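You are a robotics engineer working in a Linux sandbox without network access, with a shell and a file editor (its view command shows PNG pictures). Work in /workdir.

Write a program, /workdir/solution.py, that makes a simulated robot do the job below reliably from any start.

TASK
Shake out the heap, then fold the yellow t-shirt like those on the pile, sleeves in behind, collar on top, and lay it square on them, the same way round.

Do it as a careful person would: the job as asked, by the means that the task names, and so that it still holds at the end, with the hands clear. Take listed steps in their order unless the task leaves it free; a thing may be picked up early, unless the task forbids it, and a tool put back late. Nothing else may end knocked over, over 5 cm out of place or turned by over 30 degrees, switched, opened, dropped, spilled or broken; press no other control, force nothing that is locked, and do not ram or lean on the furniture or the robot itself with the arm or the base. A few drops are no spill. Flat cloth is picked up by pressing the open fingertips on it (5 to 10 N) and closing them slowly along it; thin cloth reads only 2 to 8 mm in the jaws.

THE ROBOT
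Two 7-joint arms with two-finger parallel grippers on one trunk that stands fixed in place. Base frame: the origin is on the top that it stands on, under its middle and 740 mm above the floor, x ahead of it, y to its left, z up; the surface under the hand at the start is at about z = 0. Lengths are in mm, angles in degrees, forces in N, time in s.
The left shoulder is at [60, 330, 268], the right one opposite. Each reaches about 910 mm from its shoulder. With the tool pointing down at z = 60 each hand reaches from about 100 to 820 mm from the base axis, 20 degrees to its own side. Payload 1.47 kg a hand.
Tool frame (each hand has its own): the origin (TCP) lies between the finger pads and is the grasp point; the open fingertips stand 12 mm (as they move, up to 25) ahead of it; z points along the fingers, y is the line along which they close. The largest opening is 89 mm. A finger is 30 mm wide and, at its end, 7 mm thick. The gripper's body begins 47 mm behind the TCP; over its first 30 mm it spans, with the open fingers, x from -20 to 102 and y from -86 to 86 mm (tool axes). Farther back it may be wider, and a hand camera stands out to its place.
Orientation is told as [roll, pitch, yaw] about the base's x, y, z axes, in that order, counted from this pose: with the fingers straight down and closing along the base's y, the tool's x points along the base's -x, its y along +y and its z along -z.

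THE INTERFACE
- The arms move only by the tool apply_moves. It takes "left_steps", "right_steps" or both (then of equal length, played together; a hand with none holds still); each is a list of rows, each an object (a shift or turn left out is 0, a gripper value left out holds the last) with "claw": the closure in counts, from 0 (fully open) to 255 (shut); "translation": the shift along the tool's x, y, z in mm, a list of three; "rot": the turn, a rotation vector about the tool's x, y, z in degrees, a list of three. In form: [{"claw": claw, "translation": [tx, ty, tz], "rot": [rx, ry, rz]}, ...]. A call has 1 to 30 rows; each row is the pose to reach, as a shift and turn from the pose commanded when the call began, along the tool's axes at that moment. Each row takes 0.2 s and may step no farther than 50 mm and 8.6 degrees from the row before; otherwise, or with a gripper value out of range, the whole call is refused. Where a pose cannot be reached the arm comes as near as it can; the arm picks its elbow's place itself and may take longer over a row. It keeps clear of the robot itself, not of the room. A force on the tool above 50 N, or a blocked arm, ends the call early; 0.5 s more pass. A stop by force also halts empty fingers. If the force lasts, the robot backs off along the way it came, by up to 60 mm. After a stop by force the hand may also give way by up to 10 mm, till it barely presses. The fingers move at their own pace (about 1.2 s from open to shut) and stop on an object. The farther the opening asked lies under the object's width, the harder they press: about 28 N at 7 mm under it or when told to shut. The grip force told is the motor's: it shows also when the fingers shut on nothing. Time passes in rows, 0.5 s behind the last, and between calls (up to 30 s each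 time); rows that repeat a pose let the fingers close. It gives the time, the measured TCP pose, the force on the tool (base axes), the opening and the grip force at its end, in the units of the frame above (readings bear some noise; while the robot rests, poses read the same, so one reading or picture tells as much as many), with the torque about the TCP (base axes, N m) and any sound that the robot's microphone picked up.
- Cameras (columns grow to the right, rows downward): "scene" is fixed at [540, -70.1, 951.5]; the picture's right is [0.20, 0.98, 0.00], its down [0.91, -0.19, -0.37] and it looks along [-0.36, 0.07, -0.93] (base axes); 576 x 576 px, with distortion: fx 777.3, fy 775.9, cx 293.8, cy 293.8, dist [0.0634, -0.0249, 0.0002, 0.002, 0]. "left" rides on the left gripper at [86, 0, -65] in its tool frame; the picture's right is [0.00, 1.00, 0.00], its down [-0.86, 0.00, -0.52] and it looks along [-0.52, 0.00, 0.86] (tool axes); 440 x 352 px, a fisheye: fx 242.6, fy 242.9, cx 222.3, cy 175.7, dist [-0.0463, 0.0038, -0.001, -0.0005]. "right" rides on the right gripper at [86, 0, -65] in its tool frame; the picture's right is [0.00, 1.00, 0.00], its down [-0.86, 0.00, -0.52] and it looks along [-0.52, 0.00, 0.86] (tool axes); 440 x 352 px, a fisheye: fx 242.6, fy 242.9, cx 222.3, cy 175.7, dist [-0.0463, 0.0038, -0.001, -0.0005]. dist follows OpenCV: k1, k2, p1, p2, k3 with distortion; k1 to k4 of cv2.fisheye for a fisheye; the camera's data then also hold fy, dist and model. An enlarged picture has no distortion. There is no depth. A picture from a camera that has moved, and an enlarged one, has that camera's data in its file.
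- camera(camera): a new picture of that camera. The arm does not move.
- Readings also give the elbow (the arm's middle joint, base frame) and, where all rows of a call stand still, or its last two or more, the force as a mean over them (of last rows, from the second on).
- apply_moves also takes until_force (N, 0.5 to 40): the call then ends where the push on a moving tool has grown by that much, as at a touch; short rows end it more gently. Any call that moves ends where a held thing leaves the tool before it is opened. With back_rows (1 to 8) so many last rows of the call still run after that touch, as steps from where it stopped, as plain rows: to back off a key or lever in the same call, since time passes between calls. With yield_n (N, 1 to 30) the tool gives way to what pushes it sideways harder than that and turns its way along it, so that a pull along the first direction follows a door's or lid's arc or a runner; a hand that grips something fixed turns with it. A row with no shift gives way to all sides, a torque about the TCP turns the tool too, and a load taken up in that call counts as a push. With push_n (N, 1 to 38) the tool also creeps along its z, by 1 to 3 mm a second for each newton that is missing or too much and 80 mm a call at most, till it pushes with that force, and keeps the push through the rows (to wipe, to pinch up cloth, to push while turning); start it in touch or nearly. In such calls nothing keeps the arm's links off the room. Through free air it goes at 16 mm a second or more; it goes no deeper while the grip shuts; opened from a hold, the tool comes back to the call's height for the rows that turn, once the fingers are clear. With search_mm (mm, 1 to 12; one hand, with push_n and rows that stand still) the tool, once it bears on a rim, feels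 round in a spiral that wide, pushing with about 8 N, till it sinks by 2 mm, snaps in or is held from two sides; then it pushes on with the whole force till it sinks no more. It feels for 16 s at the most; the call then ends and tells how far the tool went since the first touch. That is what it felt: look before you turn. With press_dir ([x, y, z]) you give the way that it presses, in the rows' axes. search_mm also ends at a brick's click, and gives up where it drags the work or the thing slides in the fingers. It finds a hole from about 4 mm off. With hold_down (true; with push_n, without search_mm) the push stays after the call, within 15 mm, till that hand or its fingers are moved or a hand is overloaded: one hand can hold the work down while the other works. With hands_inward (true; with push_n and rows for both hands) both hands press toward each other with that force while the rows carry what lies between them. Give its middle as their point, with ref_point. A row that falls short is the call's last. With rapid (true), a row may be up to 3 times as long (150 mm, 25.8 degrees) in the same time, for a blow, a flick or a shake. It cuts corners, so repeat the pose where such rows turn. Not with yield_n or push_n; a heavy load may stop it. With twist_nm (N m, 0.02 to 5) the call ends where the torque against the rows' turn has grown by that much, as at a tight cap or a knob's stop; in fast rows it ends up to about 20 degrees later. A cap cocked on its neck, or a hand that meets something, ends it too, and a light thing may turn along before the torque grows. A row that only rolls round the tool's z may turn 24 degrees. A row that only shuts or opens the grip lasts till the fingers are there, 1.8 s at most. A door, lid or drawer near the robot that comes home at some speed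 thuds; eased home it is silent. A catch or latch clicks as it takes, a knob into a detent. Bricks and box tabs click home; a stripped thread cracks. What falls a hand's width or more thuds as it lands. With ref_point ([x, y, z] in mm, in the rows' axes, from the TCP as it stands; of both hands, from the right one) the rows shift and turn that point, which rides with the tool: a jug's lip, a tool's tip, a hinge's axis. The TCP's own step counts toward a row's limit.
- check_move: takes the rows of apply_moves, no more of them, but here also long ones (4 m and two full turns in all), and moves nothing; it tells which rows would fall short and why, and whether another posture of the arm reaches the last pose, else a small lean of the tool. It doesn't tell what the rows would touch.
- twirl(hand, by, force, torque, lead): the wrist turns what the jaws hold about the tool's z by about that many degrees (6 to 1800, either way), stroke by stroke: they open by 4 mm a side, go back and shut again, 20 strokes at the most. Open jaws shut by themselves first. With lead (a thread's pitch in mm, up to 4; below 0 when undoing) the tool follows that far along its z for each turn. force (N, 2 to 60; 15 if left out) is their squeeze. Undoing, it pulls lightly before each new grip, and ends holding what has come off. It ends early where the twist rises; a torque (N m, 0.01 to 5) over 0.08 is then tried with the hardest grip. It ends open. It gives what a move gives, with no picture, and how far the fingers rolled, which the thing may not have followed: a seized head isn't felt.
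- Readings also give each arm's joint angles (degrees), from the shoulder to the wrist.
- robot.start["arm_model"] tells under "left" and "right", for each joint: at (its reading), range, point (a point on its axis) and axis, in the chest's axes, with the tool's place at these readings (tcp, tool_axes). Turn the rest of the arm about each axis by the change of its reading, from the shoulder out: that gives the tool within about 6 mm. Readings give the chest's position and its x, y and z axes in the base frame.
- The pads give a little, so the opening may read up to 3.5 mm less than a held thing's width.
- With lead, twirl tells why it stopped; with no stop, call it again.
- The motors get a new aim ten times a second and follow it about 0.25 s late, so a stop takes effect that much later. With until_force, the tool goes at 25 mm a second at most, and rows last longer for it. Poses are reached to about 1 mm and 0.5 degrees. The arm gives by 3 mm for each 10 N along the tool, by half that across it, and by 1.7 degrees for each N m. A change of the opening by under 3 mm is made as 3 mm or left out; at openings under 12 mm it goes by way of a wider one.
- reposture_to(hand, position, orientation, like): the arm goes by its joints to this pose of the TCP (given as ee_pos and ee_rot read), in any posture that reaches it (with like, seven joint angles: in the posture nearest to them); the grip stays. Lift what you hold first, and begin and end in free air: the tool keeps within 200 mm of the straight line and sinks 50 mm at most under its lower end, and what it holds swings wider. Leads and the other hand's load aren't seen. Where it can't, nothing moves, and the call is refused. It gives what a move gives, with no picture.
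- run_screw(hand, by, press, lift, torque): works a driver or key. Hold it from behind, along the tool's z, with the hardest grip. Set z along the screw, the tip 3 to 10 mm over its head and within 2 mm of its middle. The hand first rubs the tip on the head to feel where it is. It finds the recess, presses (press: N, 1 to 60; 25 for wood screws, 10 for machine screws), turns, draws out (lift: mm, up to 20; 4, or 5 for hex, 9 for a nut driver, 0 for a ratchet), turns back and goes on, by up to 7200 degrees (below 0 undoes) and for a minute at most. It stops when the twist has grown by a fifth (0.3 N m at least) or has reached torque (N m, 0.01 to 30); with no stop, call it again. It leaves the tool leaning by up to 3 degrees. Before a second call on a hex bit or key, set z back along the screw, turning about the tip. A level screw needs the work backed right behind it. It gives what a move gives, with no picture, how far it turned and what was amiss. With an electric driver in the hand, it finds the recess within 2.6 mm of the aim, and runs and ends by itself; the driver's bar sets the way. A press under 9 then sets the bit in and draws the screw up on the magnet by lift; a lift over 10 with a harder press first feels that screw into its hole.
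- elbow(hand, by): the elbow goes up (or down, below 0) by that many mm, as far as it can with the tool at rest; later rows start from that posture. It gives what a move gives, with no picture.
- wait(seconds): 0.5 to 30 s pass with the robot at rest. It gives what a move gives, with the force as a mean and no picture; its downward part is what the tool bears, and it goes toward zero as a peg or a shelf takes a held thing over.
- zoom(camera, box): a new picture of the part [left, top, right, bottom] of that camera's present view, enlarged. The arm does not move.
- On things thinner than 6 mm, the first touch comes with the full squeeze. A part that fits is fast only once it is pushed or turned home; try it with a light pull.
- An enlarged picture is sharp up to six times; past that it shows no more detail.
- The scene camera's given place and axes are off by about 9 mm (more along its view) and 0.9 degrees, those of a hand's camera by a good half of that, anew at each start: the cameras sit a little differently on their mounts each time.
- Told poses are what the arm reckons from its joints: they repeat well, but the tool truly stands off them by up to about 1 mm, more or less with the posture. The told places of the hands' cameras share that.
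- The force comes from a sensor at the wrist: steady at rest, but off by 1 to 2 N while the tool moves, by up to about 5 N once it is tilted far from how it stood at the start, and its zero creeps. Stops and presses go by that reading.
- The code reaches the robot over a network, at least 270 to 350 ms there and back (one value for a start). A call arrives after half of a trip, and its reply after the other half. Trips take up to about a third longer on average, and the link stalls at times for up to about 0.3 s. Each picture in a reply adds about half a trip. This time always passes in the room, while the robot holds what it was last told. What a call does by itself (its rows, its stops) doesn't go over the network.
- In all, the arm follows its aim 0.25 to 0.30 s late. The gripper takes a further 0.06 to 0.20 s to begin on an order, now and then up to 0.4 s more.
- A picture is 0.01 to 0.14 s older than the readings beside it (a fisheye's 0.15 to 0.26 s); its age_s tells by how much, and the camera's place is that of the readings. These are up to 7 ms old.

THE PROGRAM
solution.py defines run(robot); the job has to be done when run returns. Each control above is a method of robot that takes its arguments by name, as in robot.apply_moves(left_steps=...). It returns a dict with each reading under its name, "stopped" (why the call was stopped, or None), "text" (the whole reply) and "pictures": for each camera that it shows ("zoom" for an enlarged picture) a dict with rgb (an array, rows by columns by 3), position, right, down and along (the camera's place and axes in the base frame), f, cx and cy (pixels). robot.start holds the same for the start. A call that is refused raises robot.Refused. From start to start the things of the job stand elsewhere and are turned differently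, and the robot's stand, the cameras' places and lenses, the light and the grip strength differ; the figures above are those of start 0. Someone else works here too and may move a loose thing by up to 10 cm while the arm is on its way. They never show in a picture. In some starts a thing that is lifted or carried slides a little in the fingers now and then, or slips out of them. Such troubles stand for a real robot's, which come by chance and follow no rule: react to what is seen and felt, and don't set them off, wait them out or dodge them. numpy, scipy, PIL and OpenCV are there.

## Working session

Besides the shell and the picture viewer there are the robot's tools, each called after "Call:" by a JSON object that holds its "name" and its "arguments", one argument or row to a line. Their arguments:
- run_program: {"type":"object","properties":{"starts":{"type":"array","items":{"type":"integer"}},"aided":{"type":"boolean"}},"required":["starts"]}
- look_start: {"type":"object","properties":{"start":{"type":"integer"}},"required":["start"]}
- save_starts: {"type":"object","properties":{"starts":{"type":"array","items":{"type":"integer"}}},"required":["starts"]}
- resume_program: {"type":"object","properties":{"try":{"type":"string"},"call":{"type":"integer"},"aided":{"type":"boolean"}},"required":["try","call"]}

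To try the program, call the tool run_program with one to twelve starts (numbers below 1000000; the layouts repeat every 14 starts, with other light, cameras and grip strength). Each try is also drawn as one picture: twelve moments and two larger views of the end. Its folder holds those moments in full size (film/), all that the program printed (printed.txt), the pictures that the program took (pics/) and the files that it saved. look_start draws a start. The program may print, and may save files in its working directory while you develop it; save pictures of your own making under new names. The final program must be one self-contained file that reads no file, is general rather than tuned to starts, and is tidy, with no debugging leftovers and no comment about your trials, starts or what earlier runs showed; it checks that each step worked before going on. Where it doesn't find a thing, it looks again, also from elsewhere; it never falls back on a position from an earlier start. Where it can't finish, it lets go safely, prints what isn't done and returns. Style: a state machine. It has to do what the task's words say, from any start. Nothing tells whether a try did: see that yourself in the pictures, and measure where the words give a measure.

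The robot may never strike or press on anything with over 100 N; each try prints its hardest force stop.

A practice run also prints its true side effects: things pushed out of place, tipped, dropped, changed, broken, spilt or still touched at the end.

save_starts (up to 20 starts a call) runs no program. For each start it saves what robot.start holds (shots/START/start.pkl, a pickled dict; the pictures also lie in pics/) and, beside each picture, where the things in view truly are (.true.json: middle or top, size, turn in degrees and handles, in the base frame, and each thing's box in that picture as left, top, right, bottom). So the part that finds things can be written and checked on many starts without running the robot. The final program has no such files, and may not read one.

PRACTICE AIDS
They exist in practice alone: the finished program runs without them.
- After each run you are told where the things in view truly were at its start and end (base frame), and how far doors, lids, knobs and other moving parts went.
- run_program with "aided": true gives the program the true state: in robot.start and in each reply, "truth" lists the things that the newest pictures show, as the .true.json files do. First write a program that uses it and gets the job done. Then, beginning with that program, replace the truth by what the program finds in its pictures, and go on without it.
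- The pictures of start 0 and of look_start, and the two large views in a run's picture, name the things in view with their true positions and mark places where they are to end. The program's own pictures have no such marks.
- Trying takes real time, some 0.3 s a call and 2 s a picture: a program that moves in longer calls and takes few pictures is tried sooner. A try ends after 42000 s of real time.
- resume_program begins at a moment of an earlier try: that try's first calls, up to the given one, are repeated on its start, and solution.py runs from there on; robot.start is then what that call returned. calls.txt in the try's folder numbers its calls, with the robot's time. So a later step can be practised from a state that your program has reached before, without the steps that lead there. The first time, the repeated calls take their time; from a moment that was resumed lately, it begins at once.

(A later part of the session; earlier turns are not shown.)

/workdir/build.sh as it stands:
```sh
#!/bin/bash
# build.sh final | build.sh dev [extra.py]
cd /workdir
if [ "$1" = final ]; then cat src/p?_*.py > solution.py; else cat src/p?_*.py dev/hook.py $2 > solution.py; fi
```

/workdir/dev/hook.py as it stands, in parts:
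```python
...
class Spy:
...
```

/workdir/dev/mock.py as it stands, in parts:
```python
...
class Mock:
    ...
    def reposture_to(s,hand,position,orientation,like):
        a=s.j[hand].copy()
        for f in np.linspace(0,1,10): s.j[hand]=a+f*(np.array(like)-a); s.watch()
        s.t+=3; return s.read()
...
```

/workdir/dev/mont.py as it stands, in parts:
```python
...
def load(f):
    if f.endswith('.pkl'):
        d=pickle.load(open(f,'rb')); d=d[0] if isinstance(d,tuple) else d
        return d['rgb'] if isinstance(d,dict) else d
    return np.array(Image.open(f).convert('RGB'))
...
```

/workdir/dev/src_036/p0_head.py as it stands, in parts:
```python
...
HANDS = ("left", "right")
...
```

View /tmp/m0.png

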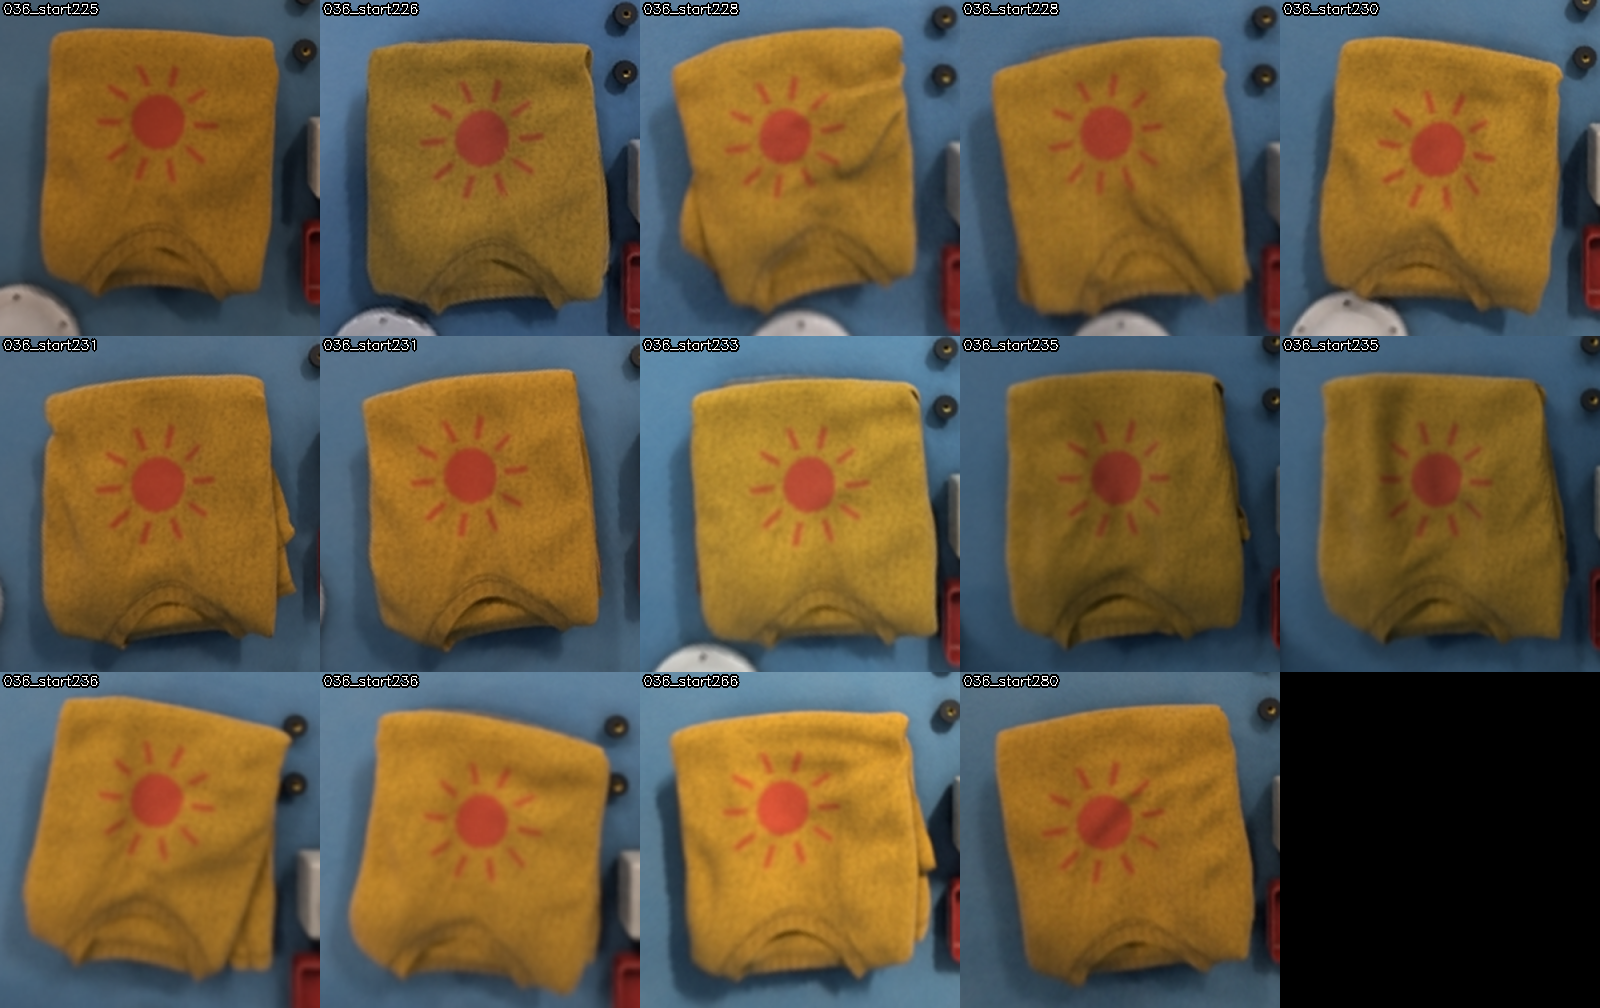

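```bash
cd /workdir && ls runs/036_start238 | grep -v pkl | head -20; head -c 1500 runs/036_start238/calls.txt; echo; grep -nE '^==|!!|plan worst (-|[0-9] )|elbow err ([0-9]+ )?[3-9][0-9] |err [0-9]{3}|err [0-9]+ [0-9]{3}' runs/036_start238/log.txt | cut -c1-170 | grep -B1 -E 'plan|!!' | head -80
```

```text
calls.txt
film
film.png
log.txt
pics
printed.txt
solution.py
1 4.8 s reposture_to
2 10.1 s reposture_to
3 13.7 s apply_moves
4 14.1 s zoom
5 14.6 s zoom
6 19.1 s apply_moves
7 19.5 s zoom
8 24.5 s apply_moves
9 24.9 s zoom
10 28.5 s apply_moves
11 28.8 s zoom
12 32.5 s apply_moves
13 32.9 s zoom
14 37.8 s apply_moves
15 38.3 s zoom
16 41.8 s apply_moves
17 43.2 s reposture_to
18 45.2 s reposture_to
19 45.5 s zoom
20 47.6 s apply_moves
21 53.1 s apply_moves
22 59.5 s apply_moves
23 63.1 s apply_moves
24 63.5 s zoom
25 69.0 s apply_moves
26 71.6 s apply_moves
27 73.7 s apply_moves
28 77.7 s apply_moves
29 79.8 s reposture_to
30 80.2 s zoom
31 81.5 s apply_moves
32 87.9 s apply_moves
33 89.1 s apply_moves
34 94.2 s apply_moves
35 98.1 s apply_moves
36 105.0 s apply_moves
37 107.5 s apply_moves
38 107.9 s zoom
39 114.1 s apply_moves
40 118.3 s apply_moves
41 123.7 s apply_moves
42 126.5 s apply_moves
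43 132.3 s apply_moves
44 134.7 s apply_moves
45 138.6 s apply_moves
46 141.1 s reposture_to
47 141.4 s zoom
48 150.8 s apply_moves
49 154.4 s apply_moves
50 156.6 s apply_moves
51 159.3 s apply_moves
52 166.7 s apply_moves
53 168.8 s apply_moves
54 172.9 s apply_moves
55 173.2 s zoom
56 178.8 s apply_moves
57 182.9 s apply_moves
58 186.9 s apply_moves
59 189.5 s apply_moves
60 192.2 s apply_moves
61 198.8 s apply_moves
62 200.8 s apply_moves
63 206.6 s apply_moves
64 206.9 s zoom
65 210.3 s apply_moves
66 211.4 s apply_moves
67 211.9 s zoom
68 218.9 s apply_moves
69 224.6 s apply_moves
70 229.4 s apply_moves
71 232.9 s apply_moves
72 236.3 s 
52:== spread
58:      plan worst 23 now 69 elbow err 240 0 lean [  8.  -8. 180.] [  9.  -0. 180.]
77:== shake_out
84:      plan worst 20 now 20 elbow err 37 2 lean [ 7.  7. 74.] [ -8.   8. 180.]
--
118:== take_edge
122:      plan worst 8 now 13 elbow err 14 1 lean [25. 20. 38.] [ -0.  -0. 218.]
--
169:== turn_over
175:      plan worst 3 now 24 elbow err 4 2 lean [-44.   3.  -4.] [ -0.  -0. 266.]
177:      plan worst 9 now 51 elbow err 2 1 lean [-3.  8.  0.] [  8.   0. 270.]
--
218:== turn_over
232:      plan worst 3 now 27 elbow err 51 1 lean [-40.  -2.   3.] [  0.  -0. 273.]
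235:== lay_and_fold_near_side
242:      plan worst 11 now 12 elbow err 56 1 lean [-24.  24.  -0.] [-24.   8. 270.]
--
381:== take_edge
388:      plan worst 8 now 17 elbow err 23 2 lean [  8.   3. 199.] [ -0.   0. 101.]
--
489:== turn_over
495:      plan worst 8 now 21 elbow err 13 1 lean [-51.   7.  -8.] [ -0.  -0. 262.]
498:== lay_and_fold_near_side
505:      plan worst 14 now 15 elbow err 59 3 lean [-24.  24.  -0.] [-16.  16. 270.]
--
539:== turn_over
549:      plan worst 2 now 27 elbow err 29 1 lean [-44.  -3.   4.] [  0.  -0. 274.]
552:== lay_and_fold_near_side
559:      plan worst 18 now 16 elbow err 75 2 lean [-24.  16.  -0.] [-16.  16. 270.]
--
617:== fold_far_side
622:      plan worst 24 now 26 elbow err 5 32 lean [ 7. 12. 90.] [  0.  -8. 269.]
```

View /workdir/runs/036_start238/film.png

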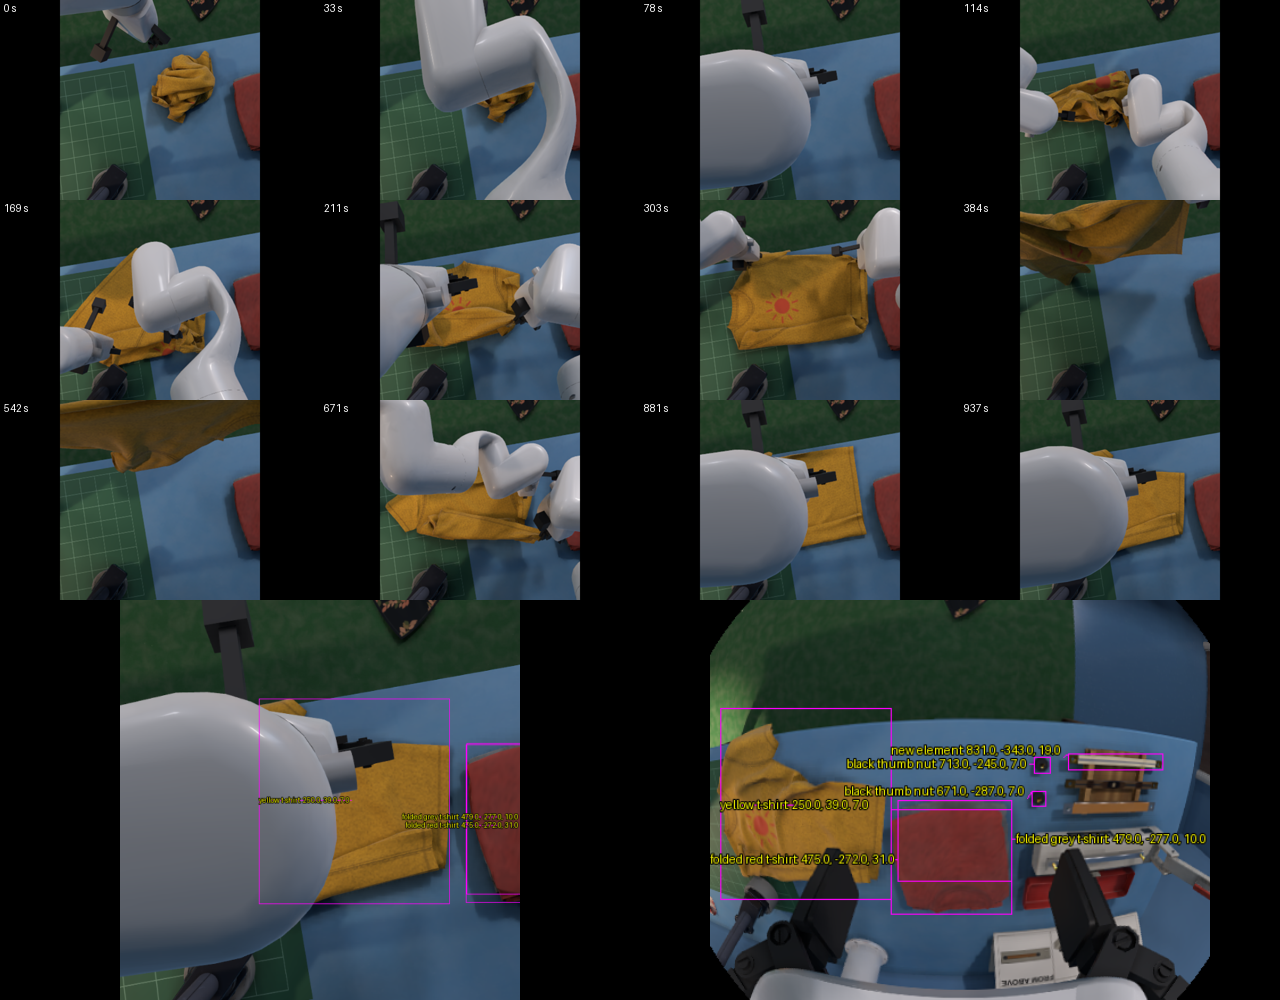

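```bash
cd /workdir && sed -n 1,76p runs/036_start238/log.txt | cut -c1-220; grep -hE 'elbow err' runs/036_*/log.txt runs/035_*/log.txt| awk '{print $8; print $9}' | sort -n | tail -30 | tr '\n' ' '
```

```text
start 238 None
== survey
   #1 t=4.8 [3] repos l [313, 0, 447] F[0, 0, 0] o88.8 r [391, -248, 331] F[0, 0, 0] o88.8  
   #2 t=10.1 [7] repos l [313, -1, 448] F[0, 0, 0] o88.8 r [419, -294, 396] F[0, 0, 0] o88.8 stopped (right hand): the arm was blocked (forearm on something outside); the commanded pose is now the measur 
   #3 t=13.7 [10] apply l [312, -1, 448] F[0, 0, 0] o88.8 r [501, -380, 365] F[0, 0, 0] o88.8  
      plan worst 30 now 157 elbow err 1 2 lean [ 15.   0. 180.] [  0.   0. 180.]
   #6 t=19.1 [15] apply l [238, 120, 356] F[0, 0, 0] o88.8 r [643, -117, 356] F[0, 0, 0] o88.8  
      plan worst 28 now 63 elbow err 2 1 lean [  0.  15. 250.] [  9.  -0. 180.]
   #8 t=24.5 [19] apply l [265, 92, 285] F[0, 0, 0] o88.8 r [642, -117, 356] F[0, 0, 0] o88.8  
      plan worst 30 now 63 elbow err 1 1 lean [  0. -12. 110.] [  9.  -0. 180.]
   #10 t=28.5 [23] apply l [209, 499, 356] F[0, 0, 0] o88.8 r [324, 38, 405] F[0, 0, 0] o88.8  
      plan worst 22 now 24 elbow err 3 2 lean [-11.  -0. 180.] [ -3.  14. 250.]
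   #12 t=32.5 [26] apply l [208, 496, 355] F[0, 0, 0] o88.8 r [319, 42, 323] F[0, 0, 0] o88.8  
      plan worst 23 now 24 elbow err 2 2 lean [ -3.  -0. 180.] [ -4.  -4. 160.]
   #14 t=37.8 [35] apply l [209, 494, 356] F[0, 0, 0] o88.8 r [505, -246, 366] F[0, 0, 0] o88.8  
      plan worst 19 now 24 elbow err 2 1 lean [ -3.  -0. 180.] [  0.   0. 143.]
   #15 pic v01_survey ([[449, 38, 2], [369, 18, 4], [325, 55, 1], [487, -23, 1]], [301.0, -69.0, 9.0], 0.18, 88.0)
   edge 405 mid -167 pile [ 146.1 -528.9] 218 248 [-1.  -0.1] {'left': array([  0.4,  -0.6,  -0.4,  -8. ,   1.7, -11.7]), 'right': array([-0.1, -0.2, -0.1,  5. ,  2.6, -6.7])}
== assess
   #16 t=41.8 [38] apply l [258, 36, 467] F[0, 0, 0] o88.8 r [642, -112, 355] F[0, 0, 0] o88.8  
      plan worst 28 now 76 elbow err 1 2 lean [ 15.   0. 180.] [  1.  -8. 180.]
   #17 t=43.2 [39] repos l [258, 37, 467] F[0, 0, 0] o88.8 r [642, -112, 354] F[0, 0, 0] o88.8  
   #18 t=45.2 [41] repos l [258, 37, 467] F[0, 0, 0] o88.8 r [641, -112, 355] F[0, 0, 0] o88.8  
   #19 pic v02_assess ([[449, 38, 2], [369, 18, 4], [325, 55, 1], [487, -23, 1]], [301.0, -69.0, 9.0], 0.18, 88.0)
   shape 0 29869 [ 276.  -292.2] [166.5 243. ] fill 0.74 print 0 [0.22, 0.31, 0.36, 0.37]
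== spread
   #20 t=47.6 [43] apply l [258, 37, 467] F[0, 0, 0] o88.8 r [759, -238, 356] F[0, 1, 0] o88.8  
      plan worst 26 now 81 elbow err 0 4 lean [ 15.  -0. 180.] [ 15. -11. 180.]
   grips {'l': ([333.0, -361.0], 240, 0)} 
   #21 t=53.1 [95] apply l [495, -18, 30] F[2, 1, 7] o3.6 r [758, -238, 356] F[0, 0, 0] o88.8  
      plan worst 30 now 52 elbow err 4 1 lean [ -0.  -0. 240.] [ 15. -11. 180.]
   #22 t=59.5 [219] apply l [126, 199, 147] F[0, 0, 0] o3.6 r [759, -238, 356] F[0, 0, 0] o88.8  
      plan worst 22 now 20 elbow err 5 0 lean [  9.  29. 240.] [ 15. -11. 180.]
   #23 t=63.1 [289] apply l [126, 199, 148] F[0, 0, 0] o3.6 r [366, -55, 426] F[0, 0, 0] o88.8  
      plan worst 23 now 20 elbow err 1 2 lean [  9.  29. 240.] [ -9.   0. 180.]
   #24 pic v03_spread ([[291, 56, 54], [298, 61, 2], [290, 23, 1], [139, 204, 129]], [230.0, 40.0, 35.0], 0.23, 148.0)
   grips {'r': ([263.0, -191.0], 191, 0)} 
   #25 t=69.0 [423] apply l [126, 199, 148] F[0, 0, 0] o3.6 r [326, 54, 30] F[2, -2, 12] o22.4  
      plan worst 18 now 21 elbow err 3 3 lean [  9.  29. 240.] [ -4.  -1. 191.]
spread: the right hand holds no cloth
== let_go
   #26 t=71.6 [484] apply l [126, 199, 147] F[0, 0, 0] o3.6 r [325, 48, 118] F[0, 0, 0] o38.7  
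      plan worst 24 now 21 elbow err 1 1 lean [  9.  29. 240.] [  0.   8. 191.]
   #27 t=73.7 [515] apply l [126, 199, 242] F[0, 0, 0] o40.4 r [325, 48, 118] F[0, 0, 0] o38.7  
      plan worst 20 now 32 elbow err 1 0 lean [  9.  29. 240.] [  0.   8. 191.]
== assess
   #28 t=77.7 [560] apply l [258, 36, 467] F[0, 0, 0] o88.8 r [642, -116, 356] F[0, 0, 0] o88.4  
      plan worst 30 now 66 elbow err 3 1 lean [ 15.   0. 180.] [  9.  -0. 180.]
   #29 t=79.8 [584] repos l [258, 36, 467] F[0, 0, 0] o88.8 r [642, -116, 356] F[0, 0, 0] o88.4  
   #30 pic v04_assess ([[281, 78, 46], [288, 67, 2], [282, 28, 1], [127, 272, 24]], [224.0, 51.0, 33.0], 0.27, 56.0)
   shape 0 48915 [281.5 -51.1] [357. 228.] fill 0.60 print 0 [0.22, 0.34, 0.36, 0.37]
== spread
   #31 t=81.5 [603] apply l [258, 36, 467] F[0, 0, 0] o88.8 r [642, -118, 356] F[0, 0, 0] o88.4  
      plan worst 30 now 69 elbow err 0 1 lean [ 15.   0. 180.] [  9.  -0. 180.]
   ?? best left own -31 (23,1) leg 0 L[230, 141, 110, 51, 24, 25] R[375, -537, 330, 9, 0, 180]
   ?? best left own -31 (23,1) leg 0 L[230, 141, 110, 51, 24, 205] R[375, -537, 330, 9, 0, 180]
   #32 t=87.9 [675] apply l [4, 688, 358] F[0, 0, 0] o88.8 r [642, -118, 356] F[0, 0, 0] o88.4  
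      plan worst 23 now 69 elbow err 240 0 lean [  8.  -8. 180.] [  9.  -0. 180.]
   ?? best between -35 (3,20) leg 0 L[496, 480, 330, 8, -8, 180] R[230, 141, 110, 29, 14, 385]
   ?? best between -52 (3,19) leg 0 L[496, 480, 330, 8, -8, 180] R[230, 141, 110, 22, 10, 205]
   #33 t=89.1 [689] apply l [4, 689, 358] F[0, 0, 0] o88.8 r [642, -118, 356] F[0, 0, 0] o88.4  
      plan worst 30 now 69 elbow err 0 1 lean [  8.  -8. 180.] [  9.  -0. 180.]
   grips {'l': ([334.0, -147.0], 74, 0)} 
   #34 t=94.2 [750] apply l [300, 248, 177] F[0, 0, 0] o50.1 r [642, -118, 356] F[0, 0, 0] o88.4  
   #35 t=98.1 [806] apply l [343, 133, 28] F[1, 1, 9] o5.6 r [642, -118, 356] F[0, 0, 0] o88.4  
      plan worst 14 now 49 elbow err 6 0 lean [ 0.  0. 74.] [  9.  -0. 180.]
   #36 t=105.0 [893] apply l [124, 201, 148] F[0, 0, 0] o4.8 r [642, -118, 356] F[0, 0, 0] o88.4  
      plan worst 23 now 23 elbow err 1 0 lean [ 9. 21. 74.] [  9.  -0. 180.]
   #37 t=107.5 [924] apply l [124, 201, 148] F[0, 0, 0] o4.8 r [364, -57, 427] F[0, 0, 0] o88.4  
      plan worst 23 now 22 elbow err 0 1 lean [ 9. 21. 74.] [ -9.   0. 180.]
   #38 pic v05_spread ([[91, 171, 53], [252, 164, 27], [263, -98, 3], [227, 3, 1]], [321.0, 27.0, 2.0], 0.27, 141.0)
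   grips {'r': ([189.0, -250.0], 180, 0)} 
   #39 t=114.1 [1025] apply l [124, 201, 148] F[0, 0, 0] o4.8 r [311, -42, 28] F[0, 0, 5] o4.4  
      plan worst 25 now 23 elbow err 0 4 lean [ 9. 21. 74.] [ -4.   0. 180.]
   #40 t=118.3 [1091] apply l [263, 224, 510] F[0, 0, 0] o4.8 r [455, 26, 511] F[0, 0, 0] o4.0  
      plan worst 18 now 66 elbow err 1 3 lean [-0.  0. 74.] [  8.  -8. 180.]
35 37 38 38 40 46 47 50 51 51 53 56 59 59 68 75 76 83 84 85 87 101 106 107 114 117 119 145 175 240 
```

Call:
{"name": "save_starts", "arguments": {
  "starts": [238,252,266,280,210,224,196,182,168,154,140,126,112,98,84,70,56,42,28,230]
}}

```text
shots/238: start.pkl, pics/000_scene.true.json, pics/000_right.true.json, pics/000_left.true.json
shots/252: start.pkl, pics/000_scene.true.json, pics/000_right.true.json, pics/000_left.true.json
shots/266: start.pkl, pics/000_scene.true.json, pics/000_right.true.json, pics/000_left.true.json
shots/280: start.pkl, pics/000_scene.true.json, pics/000_right.true.json, pics/000_left.true.json
shots/210: start.pkl, pics/000_scene.true.json, pics/000_right.true.json, pics/000_left.true.json
shots/224: start.pkl, pics/000_scene.true.json, pics/000_right.true.json, pics/000_left.true.json
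shots/196: start.pkl, pics/000_scene.true.json, pics/000_right.true.json, pics/000_left.true.json
shots/182: start.pkl, pics/000_scene.true.json, pics/000_right.true.json, pics/000_left.true.json
shots/168: start.pkl, pics/000_scene.true.json, pics/000_right.true.json, pics/000_left.true.json
shots/154: start.pkl, pics/000_scene.true.json, pics/000_right.true.json, pics/000_left.true.json
shots/140: start.pkl, pics/000_scene.true.json, pics/000_right.true.json, pics/000_left.true.json
shots/126: start.pkl, pics/000_scene.true.json, pics/000_right.true.json, pics/000_left.true.json
shots/112: start.pkl, pics/000_scene.true.json, pics/000_right.true.json, pics/000_left.true.json
shots/98: start.pkl, pics/000_scene.true.json, pics/000_right.true.json, pics/000_left.true.json
shots/84: start.pkl, pics/000_scene.true.json, pics/000_right.true.json, pics/000_left.true.json
shots/70: start.pkl, pics/000_scene.true.json, pics/000_right.true.json, pics/000_left.true.json
shots/56: start.pkl, pics/000_scene.true.json, pics/000_right.true.json, pics/000_left.true.json
shots/42: start.pkl, pics/000_scene.true.json, pics/000_right.true.json, pics/000_left.true.json
shots/28: start.pkl, pics/000_scene.true.json, pics/000_right.true.json, pics/000_left.true.json
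shots/230: start.pkl, pics/000_scene.true.json, pics/000_right.true.json, pics/000_left.true.json
```

```bash
cd /workdir && python3 - <<'EOF'
import pickle,glob,numpy as np
np.set_printoptions(precision=0,suppress=True,linewidth=220)
for S in sorted((int(p.split('/')[1]) for p in glob.glob('shots/*/start.pkl')),key=lambda s:(s%14,s)):
    s=pickle.load(open(f'shots/{S}/start.pkl','rb'))
    print(S%14,S,*[(np.array(s[h+'_ee_pos']),np.array(s[h+'_joint angles']),np.array(s[h+'_elbow']))[i] for h in('left','right') for i in range(3)])
EOF
grep -h -E '^   #[123] ' runs/036_start{252,266,280,225,231}/log.txt | cut -c1-150
```

```text
0 0 [421. 190. 305.] [  72.  -25.  -42.  122.  -17.   78. -143.] [ 66. 427. 549.] [ 562. -258.  357.] [ -58.   24.   84.   87.  -24.   90. -155.] [ 171. -409.  533.]
0 28 [434. 162. 287.] [  42.  -14.  -16.  121.   -4.   72. -152.] [ 55. 355. 565.] [ 480. -235.  287.] [  50.  -11.  -34.  117.   -7.   72. -162.] [  73. -361.  564.]
0 42 [359. 156. 362.] [  80.  -34.  -35.  118.  -19.   90. -130.] [ 68. 459. 536.] [ 395. -241.  367.] [-63. -49.  47. 116.  34. 100. 159.] [   5. -137.  487.]
0 56 [430. 171. 292.] [  66.  -19.  -38.  121.  -12.   74. -146.] [ 67. 394. 559.] [ 484. -250.  336.] [  42.  -11.  -28.  109.   -5.   80. -165.] [  70. -354.  565.]
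0 70 [380.  92. 329.] [  49.  -16.  -11.  116.   -3.   79. -141.] [ 47. 359. 564.] [ 429. -173.  336.] [  20.  -15.    3.  115.    1.   80. -158.] [  35. -336.  565.]
0 84 [360. 152. 320.] [  62.  -28.  -24.  126.  -12.   80. -138.] [ 33. 426. 548.] [ 397. -237.  364.] [-62. -48.  47. 116.  34. 100. 160.] [   4. -140.  490.]
0 98 [447. 119. 281.] [  36.   -7.   -7.  116.   -1.   71. -151.] [ 76. 327. 565.] [ 474. -218.  302.] [  46.  -11.  -28.  115.   -5.   75. -160.] [  69. -355.  564.]
0 112 [422. 191. 273.] [  53.  -20.  -28.  127.  -10.   71. -150.] [ 45. 389. 559.] [ 586. -266.  262.] [ -54.   29.   76.   97.  -28.   77. -153.] [ 190. -424.  519.]
0 126 [368. 133. 368.] [  44.  -22.   -9.  115.   -3.   86. -144.] [ 23. 377. 560.] [ 607. -261.  317.] [ -44.   29.   70.   82.  -28.   87. -155.] [ 209. -406.  514.]
0 140 [358. 158. 362.] [  72.  -31.  -30.  119.  -15.   89. -134.] [ 49. 444. 543.] [ 456. -277.  348.] [-83. -49.  58. 110.  40.  99. 151.] [  78. -124.  482.]
0 154 [372. 123. 362.] [  54.  -21.  -16.  115.   -6.   85. -141.] [ 39. 384. 560.] [ 535. -294.  271.] [-94. -34.  82. 108.  34.  80. 158.] [ 124. -178.  516.]
0 168 [375. 113. 361.] [  54.  -19.  -16.  114.   -5.   85. -141.] [ 43. 376. 562.] [ 474. -206.  271.] [  46.  -10.  -28.  119.   -5.   70. -159.] [  75. -350.  565.]
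0 182 [378. 105. 320.] [  58.  -19.  -20.  119.   -6.   78. -139.] [ 51. 379. 562.] [ 428. -176.  345.] [  11.  -16.   10.  114.    3.   82. -160.] [  30. -326.  564.]
0 196 [446. 126. 285.] [  45.   -8.  -16.  116.   -2.   72. -150.] [ 75. 335. 565.] [ 464. -219.  362.] [  47.  -13.  -27.  107.   -6.   85. -159.] [  64. -361.  564.]
0 210 [433. 163. 264.] [  80.  -21.  -50.  124.  -17.   71. -142.] [ 87. 409. 554.] [ 393. -244.  304.] [-61. -53.  50. 126.  38.  93. 157.] [  -7. -124.  472.]
0 224 [450. 108. 270.] [  29.   -5.    0.  116.    0.   69. -150.] [ 81. 317. 565.] [ 500. -224.  286.] [  58.   -6.  -42.  112.   -5.   72. -163.] [  92. -344.  564.]
0 238 [368. 133. 313.] [  60.  -24.  -23.  124.   -9.   78. -138.] [ 40. 406. 555.] [ 391. -248.  331.] [-54. -46.  45. 123.  30.  92. 162.] [ -18. -160.  500.]
0 252 [370. 126. 356.] [  44.  -21.   -8.  116.   -3.   84. -144.] [ 25. 373. 560.] [ 590. -276.  336.] [ -50.   26.   73.   84.  -25.   88. -158.] [ 189. -406.  525.]
0 266 [364. 145. 331.] [  64.  -27.  -25.  123.  -11.   82. -138.] [ 40. 422. 550.] [ 475. -250.  272.] [  26.  -11.  -14.  121.   -3.   70. -167.] [  61. -344.  565.]
0 280 [369. 130. 357.] [  44.  -22.   -9.  117.   -3.   84. -144.] [ 23. 377. 560.] [ 534. -241.  344.] [ -67.   30.   98.   95.  -30.   90. -147.] [ 162. -438.  526.]
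1 1 [390. -31. 300.] [  36.    2.   12.  103.   -0.   75. -132.] [103. 285. 559.] [ 402. -499.  317.] [-68. -24.  34. 121.  14.  79. 141.] [  59. -246.  553.]
1 113 [386. -69. 324.] [  48.    7.    3.   93.   -0.   80. -129.] [117. 263. 552.] [ 373. -522.  302.] [-58. -24.  22. 126.   9.  76. 140.] [  38. -257.  556.]
2 2 [462. -34. 241.] [  32.   14.   12.   98.   -3.   68. -136.] [155. 259. 541.] [ 410. -482.  278.] [-66. -24.  37. 127.  15.  73. 144.] [  57. -244.  553.]
2 114 [318. -40. 370.] [  36.   -5.   18.   99.    2.   86. -126.] [ 70. 303. 564.] [ 322. -332.  365.] [  63.  -57.  -33.  127.  -28.  103. -143.] [ -14. -540.  466.]
3 3 [391.  27. 334.] [-34.  54. 115. 102. -48. 102. -99.] [272. 414. 459.] [ 371. -277.  340.] [  72.  -47.  -40.  126.  -28.   94. -139.] [  34. -519.  497.]
3 115 [462.  29. 331.] [  28.    5.   10.   95.   -1.   81. -143.] [122. 287. 556.] [ 372. -276.  333.] [  72.  -47.  -40.  127.  -28.   92. -139.] [  33. -519.  497.]
4 4 [462.  21. 293.] [  28.    6.   10.  100.   -1.   75. -142.] [126. 284. 555.] [ 392. -324.  296.] [  62.  -45.  -44.  131.  -29.   85. -150.] [   9. -506.  503.]
4 116 [382.  89. 332.] [  48.  -15.  -10.  115.   -3.   80. -141.] [ 48. 356. 564.] [ 357. -294.  344.] [  72.  -52.  -39.  127.  -30.   97. -139.] [  27. -535.  481.]
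5 5 [462. -11. 278.] [  34.   10.    8.   97.   -1.   74. -139.] [141. 269. 548.] [ 405. -497.  330.] [-68. -23.  34. 119.  13.  81. 142.] [  58. -249.  554.]
6 6 [463. -13. 320.] [  25.   10.   17.   90.   -3.   80. -138.] [146. 272. 547.] [ 337. -363.  369.] [-52. -45.  27. 126.  19.  96. 150.] [ -29. -178.  508.]
6 118 [384. -74. 302.] [  48.    8.    3.   95.   -1.   77. -128.] [119. 260. 551.] [ 441. -466.  265.] [-75. -22.  48. 125.  17.  71. 146.] [  78. -245.  553.]
6 230 [462.  -5. 327.] [  25.    9.   16.   90.   -3.   81. -138.] [141. 276. 549.] [ 382. -514.  289.] [-63. -24.  28. 127.  12.  74. 140.] [  48. -250.  554.]
7 7 [318. -42. 370.] [  49.   -5.    6.   99.    0.   86. -125.] [ 75. 305. 564.] [ 354. -512.  279.] [-57. -28.  21. 133.  10.  74. 138.] [  25. -242.  550.]
7 119 [319. -28. 366.] [  49.   -7.    5.  102.    1.   85. -126.] [ 68. 314. 565.] [ 440. -466.  298.] [-64. -19.  38. 120.  12.  75. 150.] [  64. -263.  558.]
8 8 [390. -30. 289.] [  43.    2.    4.  105.   -0.   74. -132.] [103. 285. 559.] [ 371. -397.  319.] [-49. -37.  27. 130.  16.  83. 151.] [ -12. -211.  531.]
8 120 [463.  -7. 294.] [  25.   10.   17.   95.   -3.   76. -138.] [142. 275. 549.] [ 410. -524.  301.] [-68. -19.  34. 120.  11.  76. 142.] [  67. -270.  560.]
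9 9 [461. -36. 240.] [  32.   14.   12.   98.   -3.   69. -136.] [156. 257. 540.] [ 358. -547.  370.] [-50. -21.  11. 114.   4.  87. 140.] [  31. -279.  560.]
10 10 [386.  67. 309.] [  40.  -12.   -1.  116.   -0.   76. -141.] [ 54. 336. 566.] [ 376. -270.  358.] [  74.  -45.  -40.  122.  -27.   95. -139.] [  41. -511.  504.]
10 122 [318.  41. 370.] [  41.  -17.    6.  111.    2.   86. -133.] [ 29. 350. 563.] [ 439. -392.  304.] [-60. -26.  42. 122.  18.  78. 155.] [  44. -230.  548.]
11 11 [388. -52. 290.] [  44.    5.    6.  101.   -0.   74. -130.] [111. 273. 556.] [ 401. -491.  368.] [-68. -24.  33. 113.  13.  88. 142.] [  57. -248.  554.]
11 123 [387. -53. 317.] [  45.    5.    5.   96.   -0.   79. -130.] [112. 272. 555.] [ 363. -428.  356.] [-53. -35.  24. 124.  14.  89. 147.] [   0. -215.  536.]
12 12 [318.  35. 370.] [  40.  -16.    7.  110.    2.   86. -133.] [ 31. 345. 564.] [ 410. -384.  282.] [-58. -33.  39. 131.  20.  77. 152.] [  21. -207.  536.]
12 124 [462.  26. 290.] [  24.    5.   14.  101.   -1.   74. -142.] [125. 288. 556.] [ 332. -208.  371.] [  66.  -40.  -27.  123.  -17.   94. -136.] [  20. -480.  522.]
13 13 [318. -41. 370.] [  36.   -5.   18.   99.    2.   86. -126.] [ 70. 302. 564.] [ 354. -534.  357.] [-55. -24.  16. 118.   6.  85. 139.] [  29. -262.  556.]
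13 125 [463.   1. 333.] [  25.    9.   16.   90.   -2.   82. -139.] [139. 277. 550.] [ 386. -425.  306.] [-56. -33.  30. 129.  16.  80. 148.] [  14. -215.  539.]
   #1 t=4.8 [3] repos l [314, 0, 447] F[0, 0, 0] o88.8 r [590, -276, 336] F[0, 0, 0] o88.8  
   #2 t=8.8 [6] repos l [314, 0, 447] F[0, 0, 0] o88.8 r [500, -380, 365] F[0, 0, 0] o88.8  
   #3 t=9.9 [7] apply l [313, 0, 448] F[1, 0, 0] o88.8 r [500, -380, 365] F[0, 0, 0] o88.8  
   #1 t=4.1 [3] repos l [364, 145, 331] F[0, 0, 0] o88.8 r [500, -380, 365] F[0, 0, 0] o88.8  
   #2 t=9.0 [6] repos l [314, 1, 447] F[0, 0, 0] o88.8 r [500, -380, 365] F[0, 0, 0] o88.8  
   #3 t=10.1 [7] apply l [313, 0, 447] F[0, 0, 0] o88.8 r [500, -380, 365] F[0, 0, 0] o88.8  
   #1 t=4.9 [3] repos l [313, 0, 448] F[0, 0, 0] o88.8 r [534, -240, 345] F[0, 0, 0] o88.8  
   #2 t=8.9 [6] repos l [313, 0, 448] F[0, 0, 0] o88.8 r [500, -380, 365] F[0, 0, 0] o88.8  
   #3 t=10.1 [7] apply l [314, 0, 446] F[0, 0, 0] o88.8 r [501, -380, 364] F[0, 0, 0] o88.8  
   #1 t=4.7 [3] repos l [313, 0, 447] F[0, 0, 0] o88.7 r [368, -426, 364] F[0, 0, 0] o88.7  
   #2 t=8.8 [6] repos l [314, 0, 447] F[0, 0, 0] o88.7 r [500, -380, 364] F[0, 0, 0] o88.7  
   #3 t=9.9 [7] apply l [314, 0, 447] F[0, 0, 0] o88.7 r [500, -380, 366] F[0, 0, 0] o88.7  
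   #1 t=4.6 [3] repos l [313, 0, 447] F[0, 0, 0] o88.8 r [346, -447, 341] F[0, 0, 0] o88.8  
   #2 t=8.7 [6] repos l [313, 0, 447] F[0, 0, 0] o88.8 r [500, -380, 365] F[0, 0, 0] o88.8  
   #3 t=9.8 [7] apply l [313, 0, 447] F[0, 0, 0] o88.8 r [499, -380, 365] F[0, 0, 0] o88.8  
```

```bash
cd /workdir && cat > dev/x37.py <<'EOF'
_l=Spy._log
def _log(s,name,o):
    _l(s,name,o); print('     ',[np.round(o[h+k]).tolist() for h in HANDS for k in('_joint angles','_elbow')]); 
    if name=='reposture_to': print(o['text'][:600].split('time_s')[0])
    if s.n>=3: raise SystemError
    return o
Spy._log=_log
def _rp(s,**k): print('  like',np.round(k['like'])); return s._log('reposture_to',s._r.reposture_to(**k))
Spy.reposture_to=_rp
EOF
./build.sh dev dev/x37.py
```

```text
(no output)
```

Call:
{"name": "run_program", "arguments": {
  "starts": [238,210,42,84,140,154,114,3],
  "aided": true
}}

```text
start 238: the program ran to its end; ended at 14 s after 3 calls; force stops 0; side effects: pressed on wallx- with the arm or base; picture: runs/038_start238/film.png
truly, at the start (base frame, mm): yellow t-shirt middle [383.0, -9.0, 30.0], its own corners (two of the hem, then the upper outer ends) [[449.0, 38.0, 2.0], [369.0, 18.0, 4.0], [325.0, 55.0, 1.0], [487.0, -23.0, 1.0]], the middle of its top edge [301.0, -69.0, 9.0], 18% lying open; folded red t-shirt middle [475.0, -272.0, 31.0], turned 140.0 degrees; folded grey t-shirt middle [479.0, -277.0, 10.0], turned 137.0 degrees; black thumb nut middle [671.0, -287.0, 7.0], turned 45.0 degrees
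truly, at the end (base frame, mm): yellow t-shirt middle [383.0, -9.0, 30.0], its own corners (two of the hem, then the upper outer ends) [[449.0, 38.0, 2.0], [369.0, 18.0, 4.0], [325.0, 55.0, 1.0], [487.0, -23.0, 1.0]], the middle of its top edge [301.0, -69.0, 9.0], 18% lying open; folded red t-shirt middle [475.0, -272.0, 31.0], turned 140.0 degrees; folded grey t-shirt middle [479.0, -277.0, 10.0], turned 137.0 degrees; spare sealer middle [704.0, -470.0, 56.0], turned 135.0 degrees; scrap tray middle [612.0, -533.0, 13.0], turned 135.0 degrees; black thumb nut middle [671.0, -287.0, 7.0], turned 45.0 degrees; spare sealer arm middle [846.0, -612.0, 245.0], turned to 115.0 degrees (shut 0.0, open 115.0); sealer leaflet middle [461.0, -713.0, 133.0], turned 135.0 degrees; jaw cover middle [769.0, -405.0, 21.0], turned 135.0 degrees; black thumb nut middle [713.0, -245.0, 7.0], turned 45.0 degrees
truly, parts that move: spare sealer arm turns from 0 (shut) to 115 (open) degrees: 115 at the start, 115 to 115 on the way, 115 at the end

start 210: the program ran to its end; ended at 12 s after 3 calls; force stops 0; side effects: none; picture: runs/038_start210/film.png
truly, at the start (base frame, mm): yellow t-shirt middle [383.0, -9.0, 30.0], its own corners (two of the hem, then the upper outer ends) [[449.0, 38.0, 2.0], [369.0, 18.0, 4.0], [325.0, 55.0, 1.0], [487.0, -23.0, 1.0]], the middle of its top edge [301.0, -69.0, 9.0], 18% lying open; folded red t-shirt middle [475.0, -272.0, 31.0], turned 140.0 degrees; folded grey t-shirt middle [479.0, -277.0, 10.0], turned 137.0 degrees; black thumb nut middle [671.0, -287.0, 7.0], turned 45.0 degrees; black thumb nut middle [713.0, -245.0, 7.0], turned 45.0 degrees
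truly, at the end (base frame, mm): yellow t-shirt middle [383.0, -9.0, 30.0], its own corners (two of the hem, then the upper outer ends) [[449.0, 38.0, 2.0], [369.0, 18.0, 4.0], [325.0, 55.0, 1.0], [487.0, -23.0, 1.0]], the middle of its top edge [301.0, -69.0, 9.0], 18% lying open; folded red t-shirt middle [475.0, -272.0, 31.0], turned 140.0 degrees; folded grey t-shirt middle [479.0, -277.0, 10.0], turned 137.0 degrees; spare sealer middle [704.0, -470.0, 56.0], turned 135.0 degrees; scrap tray middle [612.0, -533.0, 13.0], turned 135.0 degrees; black thumb nut middle [671.0, -287.0, 7.0], turned 45.0 degrees; spare sealer arm middle [846.0, -612.0, 245.0], turned to 115.0 degrees (shut 0.0, open 115.0); sealer leaflet middle [461.0, -713.0, 133.0], turned 135.0 degrees; jaw cover middle [769.0, -405.0, 21.0], turned 135.0 degrees; black thumb nut middle [713.0, -245.0, 7.0], turned 45.0 degrees
truly, parts that move: spare sealer arm turns from 0 (shut) to 115 (open) degrees: 115 at the start, 115 to 115 on the way, 115 at the end

start 42: the program ran to its end; ended at 13 s after 3 calls; force stops 0; side effects: none; picture: runs/038_start42/film.png
truly, at the start (base frame, mm): yellow t-shirt middle [383.0, -9.0, 30.0], its own corners (two of the hem, then the upper outer ends) [[449.0, 38.0, 2.0], [369.0, 18.0, 4.0], [325.0, 55.0, 1.0], [487.0, -23.0, 1.0]], the middle of its top edge [301.0, -69.0, 9.0], 18% lying open; folded red t-shirt middle [475.0, -272.0, 31.0], turned 140.0 degrees; folded grey t-shirt middle [479.0, -277.0, 10.0], turned 137.0 degrees
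truly, at the end (base frame, mm): yellow t-shirt middle [383.0, -9.0, 30.0], its own corners (two of the hem, then the upper outer ends) [[449.0, 38.0, 2.0], [369.0, 18.0, 4.0], [325.0, 55.0, 1.0], [487.0, -23.0, 1.0]], the middle of its top edge [301.0, -69.0, 9.0], 18% lying open; folded red t-shirt middle [475.0, -272.0, 31.0], turned 140.0 degrees; folded grey t-shirt middle [479.0, -277.0, 10.0], turned 137.0 degrees; spare sealer middle [704.0, -470.0, 56.0], turned 135.0 degrees; scrap tray middle [612.0, -533.0, 13.0], turned 135.0 degrees; black thumb nut middle [671.0, -287.0, 7.0], turned 45.0 degrees; spare sealer arm middle [846.0, -612.0, 245.0], turned to 115.0 degrees (shut 0.0, open 115.0); sealer leaflet middle [461.0, -713.0, 133.0], turned 135.0 degrees; jaw cover middle [769.0, -405.0, 21.0], turned 135.0 degrees; black thumb nut middle [713.0, -245.0, 7.0], turned 45.0 degrees
truly, parts that move: spare sealer arm turns from 0 (shut) to 115 (open) degrees: 115 at the start, 115 to 115 on the way, 115 at the end

start 84: the program ran to its end; ended at 12 s after 3 calls; force stops 0; side effects: none; picture: runs/038_start84/film.png
truly, at the start (base frame, mm): yellow t-shirt middle [383.0, -9.0, 30.0], its own corners (two of the hem, then the upper outer ends) [[449.0, 38.0, 2.0], [369.0, 18.0, 4.0], [325.0, 55.0, 1.0], [487.0, -23.0, 1.0]], the middle of its top edge [301.0, -69.0, 9.0], 18% lying open; folded red t-shirt middle [475.0, -272.0, 31.0], turned 140.0 degrees; folded grey t-shirt middle [479.0, -277.0, 10.0], turned 137.0 degrees
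truly, at the end (base frame, mm): yellow t-shirt middle [383.0, -9.0, 30.0], its own corners (two of the hem, then the upper outer ends) [[449.0, 38.0, 2.0], [369.0, 18.0, 4.0], [325.0, 55.0, 1.0], [487.0, -23.0, 1.0]], the middle of its top edge [301.0, -69.0, 9.0], 18% lying open; folded red t-shirt middle [475.0, -272.0, 31.0], turned 140.0 degrees; folded grey t-shirt middle [479.0, -277.0, 10.0], turned 137.0 degrees; spare sealer middle [704.0, -470.0, 56.0], turned 135.0 degrees; scrap tray middle [612.0, -533.0, 13.0], turned 135.0 degrees; black thumb nut middle [671.0, -287.0, 7.0], turned 45.0 degrees; spare sealer arm middle [846.0, -612.0, 245.0], turned to 115.0 degrees (shut 0.0, open 115.0); sealer leaflet middle [461.0, -713.0, 133.0], turned 135.0 degrees; jaw cover middle [769.0, -405.0, 21.0], turned 135.0 degrees; black thumb nut middle [713.0, -245.0, 7.0], turned 45.0 degrees
truly, parts that move: spare sealer arm turns from 0 (shut) to 115 (open) degrees: 115 at the start, 115 to 115 on the way, 115 at the end

start 140: the program ran to its end; ended at 11 s after 3 calls; force stops 0; side effects: none; picture: runs/038_start140/film.png
truly, at the start (base frame, mm): yellow t-shirt middle [383.0, -8.0, 30.0], its own corners (two of the hem, then the upper outer ends) [[449.0, 39.0, 2.0], [368.0, 19.0, 4.0], [325.0, 55.0, 1.0], [487.0, -22.0, 1.0]], the middle of its top edge [301.0, -69.0, 9.0], 18% lying open; folded red t-shirt middle [475.0, -272.0, 31.0], turned 140.0 degrees; folded grey t-shirt middle [479.0, -277.0, 10.0], turned 138.0 degrees; black thumb nut middle [671.0, -287.0, 7.0], turned 45.0 degrees; black thumb nut middle [713.0, -244.0, 7.0], turned 45.0 degrees; spare sealer middle [705.0, -469.0, 56.0], turned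 135.0 degrees
truly, at the end (base frame, mm): yellow t-shirt middle [383.0, -8.0, 30.0], its own corners (two of the hem, then the upper outer ends) [[449.0, 39.0, 2.0], [368.0, 19.0, 4.0], [325.0, 55.0, 1.0], [487.0, -22.0, 1.0]], the middle of its top edge [301.0, -69.0, 9.0], 18% lying open; folded red t-shirt middle [475.0, -272.0, 31.0], turned 140.0 degrees; folded grey t-shirt middle [479.0, -277.0, 10.0], turned 138.0 degrees; spare sealer middle [705.0, -469.0, 56.0], turned 135.0 degrees; scrap tray middle [613.0, -533.0, 13.0], turned 135.0 degrees; black thumb nut middle [671.0, -287.0, 7.0], turned 45.0 degrees; sealer leaflet middle [462.0, -712.0, 133.0], turned 135.0 degrees; spare sealer arm middle [847.0, -611.0, 245.0], turned to 115.0 degrees (shut 0.0, open 115.0); jaw cover middle [769.0, -405.0, 21.0], turned 135.0 degrees; black thumb nut middle [713.0, -244.0, 7.0], turned 45.0 degrees
truly, parts that move: spare sealer arm turns from 0 (shut) to 115 (open) degrees: 115 at the start, 115 to 115 on the way, 115 at the end

start 154: the program ran to its end; ended at 10 s after 3 calls; force stops 0; side effects: none; picture: runs/038_start154/film.png
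truly, at the start (base frame, mm): yellow t-shirt middle [384.0, -8.0, 30.0], its own corners (two of the hem, then the upper outer ends) [[449.0, 39.0, 2.0], [369.0, 19.0, 4.0], [325.0, 56.0, 1.0], [488.0, -22.0, 1.0]], the middle of its top edge [301.0, -69.0, 9.0], 18% lying open; folded red t-shirt middle [475.0, -271.0, 31.0], turned 140.0 degrees; folded grey t-shirt middle [479.0, -277.0, 10.0], turned 138.0 degrees; black thumb nut middle [671.0, -287.0, 7.0], turned 45.0 degrees; black thumb nut middle [713.0, -244.0, 7.0], turned 45.0 degrees; spare sealer middle [705.0, -469.0, 56.0], turned 135.0 degrees; jaw cover middle [769.0, -405.0, 21.0], turned 135.0 degrees; scrap tray middle [613.0, -533.0, 13.0], turned 135.0 degrees; burnt element middle [800.0, -374.0, 19.0], turned 135.0 degrees; strip rest middle [800.0, -374.0, 8.0], turned 135.0 degrees; new element middle [831.0, -342.0, 19.0], turned 135.0 degrees; spare sealer arm middle [847.0, -611.0, 245.0], turned to 115.0 degrees (shut 0.0, open 115.0)
truly, at the end (base frame, mm): yellow t-shirt middle [384.0, -8.0, 30.0], its own corners (two of the hem, then the upper outer ends) [[449.0, 39.0, 2.0], [369.0, 19.0, 4.0], [325.0, 56.0, 1.0], [488.0, -22.0, 1.0]], the middle of its top edge [301.0, -69.0, 9.0], 18% lying open; folded red t-shirt middle [475.0, -271.0, 31.0], turned 140.0 degrees; folded grey t-shirt middle [479.0, -277.0, 10.0], turned 138.0 degrees; spare sealer middle [705.0, -469.0, 56.0], turned 135.0 degrees; scrap tray middle [613.0, -533.0, 13.0], turned 135.0 degrees; black thumb nut middle [671.0, -287.0, 7.0], turned 45.0 degrees; spare sealer arm middle [847.0, -611.0, 245.0], turned to 115.0 degrees (shut 0.0, open 115.0); sealer leaflet middle [462.0, -712.0, 133.0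], turned 135.0 degrees; jaw cover middle [769.0, -405.0, 21.0], turned 135.0 degrees; black thumb nut middle [713.0, -244.0, 7.0], turned 45.0 degrees
truly, parts that move: spare sealer arm turns from 0 (shut) to 115 (open) degrees: 115 at the start, 115 to 115 on the way, 115 at the end

start 114: the program ran to its end; ended at 10 s after 3 calls; force stops 0; side effects: none; picture: runs/038_start114/film.png
truly, at the start (base frame, mm): yellow t-shirt middle [387.0, -166.0, 30.0], its own corners (two of the hem, then the upper outer ends) [[466.0, -177.0, 2.0], [395.0, -136.0, 4.0], [389.0, -79.0, 1.0], [452.0, -248.0, 1.0]], the middle of its top edge [285.0, -152.0, 9.0], 18% lying open; folded red t-shirt middle [281.0, -434.0, 31.0], turned 89.0 degrees; folded grey t-shirt middle [284.0, -436.0, 10.0], turned 86.0 degrees; black thumb nut middle [372.0, -577.0, 7.0], turned 0.0 degrees; black thumb nut middle [432.0, -577.0, 7.0], turned 0.0 degrees
truly, at the end (base frame, mm): yellow t-shirt middle [387.0, -166.0, 30.0], its own corners (two of the hem, then the upper outer ends) [[466.0, -177.0, 2.0], [395.0, -136.0, 4.0], [389.0, -79.0, 1.0], [452.0, -248.0, 1.0]], the middle of its top edge [285.0, -152.0, 9.0], 18% lying open; folded red t-shirt middle [281.0, -434.0, 31.0], turned 89.0 degrees; black thumb nut middle [432.0, -577.0, 7.0], turned 0.0 degrees; folded grey t-shirt middle [284.0, -436.0, 10.0], turned 86.0 degrees; black thumb nut middle [372.0, -577.0, 7.0], turned 0.0 degrees

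start 3: the program ran to its end; ended at 9 s after 3 calls; force stops 0; side effects: none; picture: runs/038_start3/film.png
truly, at the start (base frame, mm): yellow t-shirt middle [359.0, -59.0, 30.0], its own corners (two of the hem, then the upper outer ends) [[440.0, -55.0, 2.0], [361.0, -28.0, 4.0], [345.0, 27.0, 1.0], [439.0, -127.0, 1.0]], the middle of its top edge [257.0, -65.0, 9.0], 18% lying open; folded red t-shirt middle [281.0, -333.0, 31.0], turned 89.0 degrees; folded grey t-shirt middle [284.0, -336.0, 10.0], turned 87.0 degrees; black thumb nut middle [372.0, -477.0, 7.0], turned 0.0 degrees; black thumb nut middle [432.0, -477.0, 7.0], turned 0.0 degrees
truly, at the end (base frame, mm): yellow t-shirt middle [359.0, -59.0, 30.0], its own corners (two of the hem, then the upper outer ends) [[440.0, -55.0, 2.0], [361.0, -28.0, 4.0], [345.0, 27.0, 1.0], [439.0, -127.0, 1.0]], the middle of its top edge [257.0, -65.0, 9.0], 18% lying open; black thumb nut middle [432.0, -477.0, 7.0], turned 0.0 degrees; black thumb nut middle [372.0, -477.0, 7.0], turned 0.0 degrees; folded red t-shirt middle [281.0, -333.0, 31.0], turned 89.0 degrees; folded grey t-shirt middle [284.0, -336.0, 10.0], turned 87.0 degrees; new element middle [446.0, -630.0, 19.0], turned 90.0 degrees; burnt element middle [402.0, -630.0, 19.0], turned 90.0 degrees; jaw cover middle [358.0, -630.0, 21.0], turned 90.0 degrees; strip rest middle [402.0, -630.0, 8.0], turned 90.0 degrees
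```

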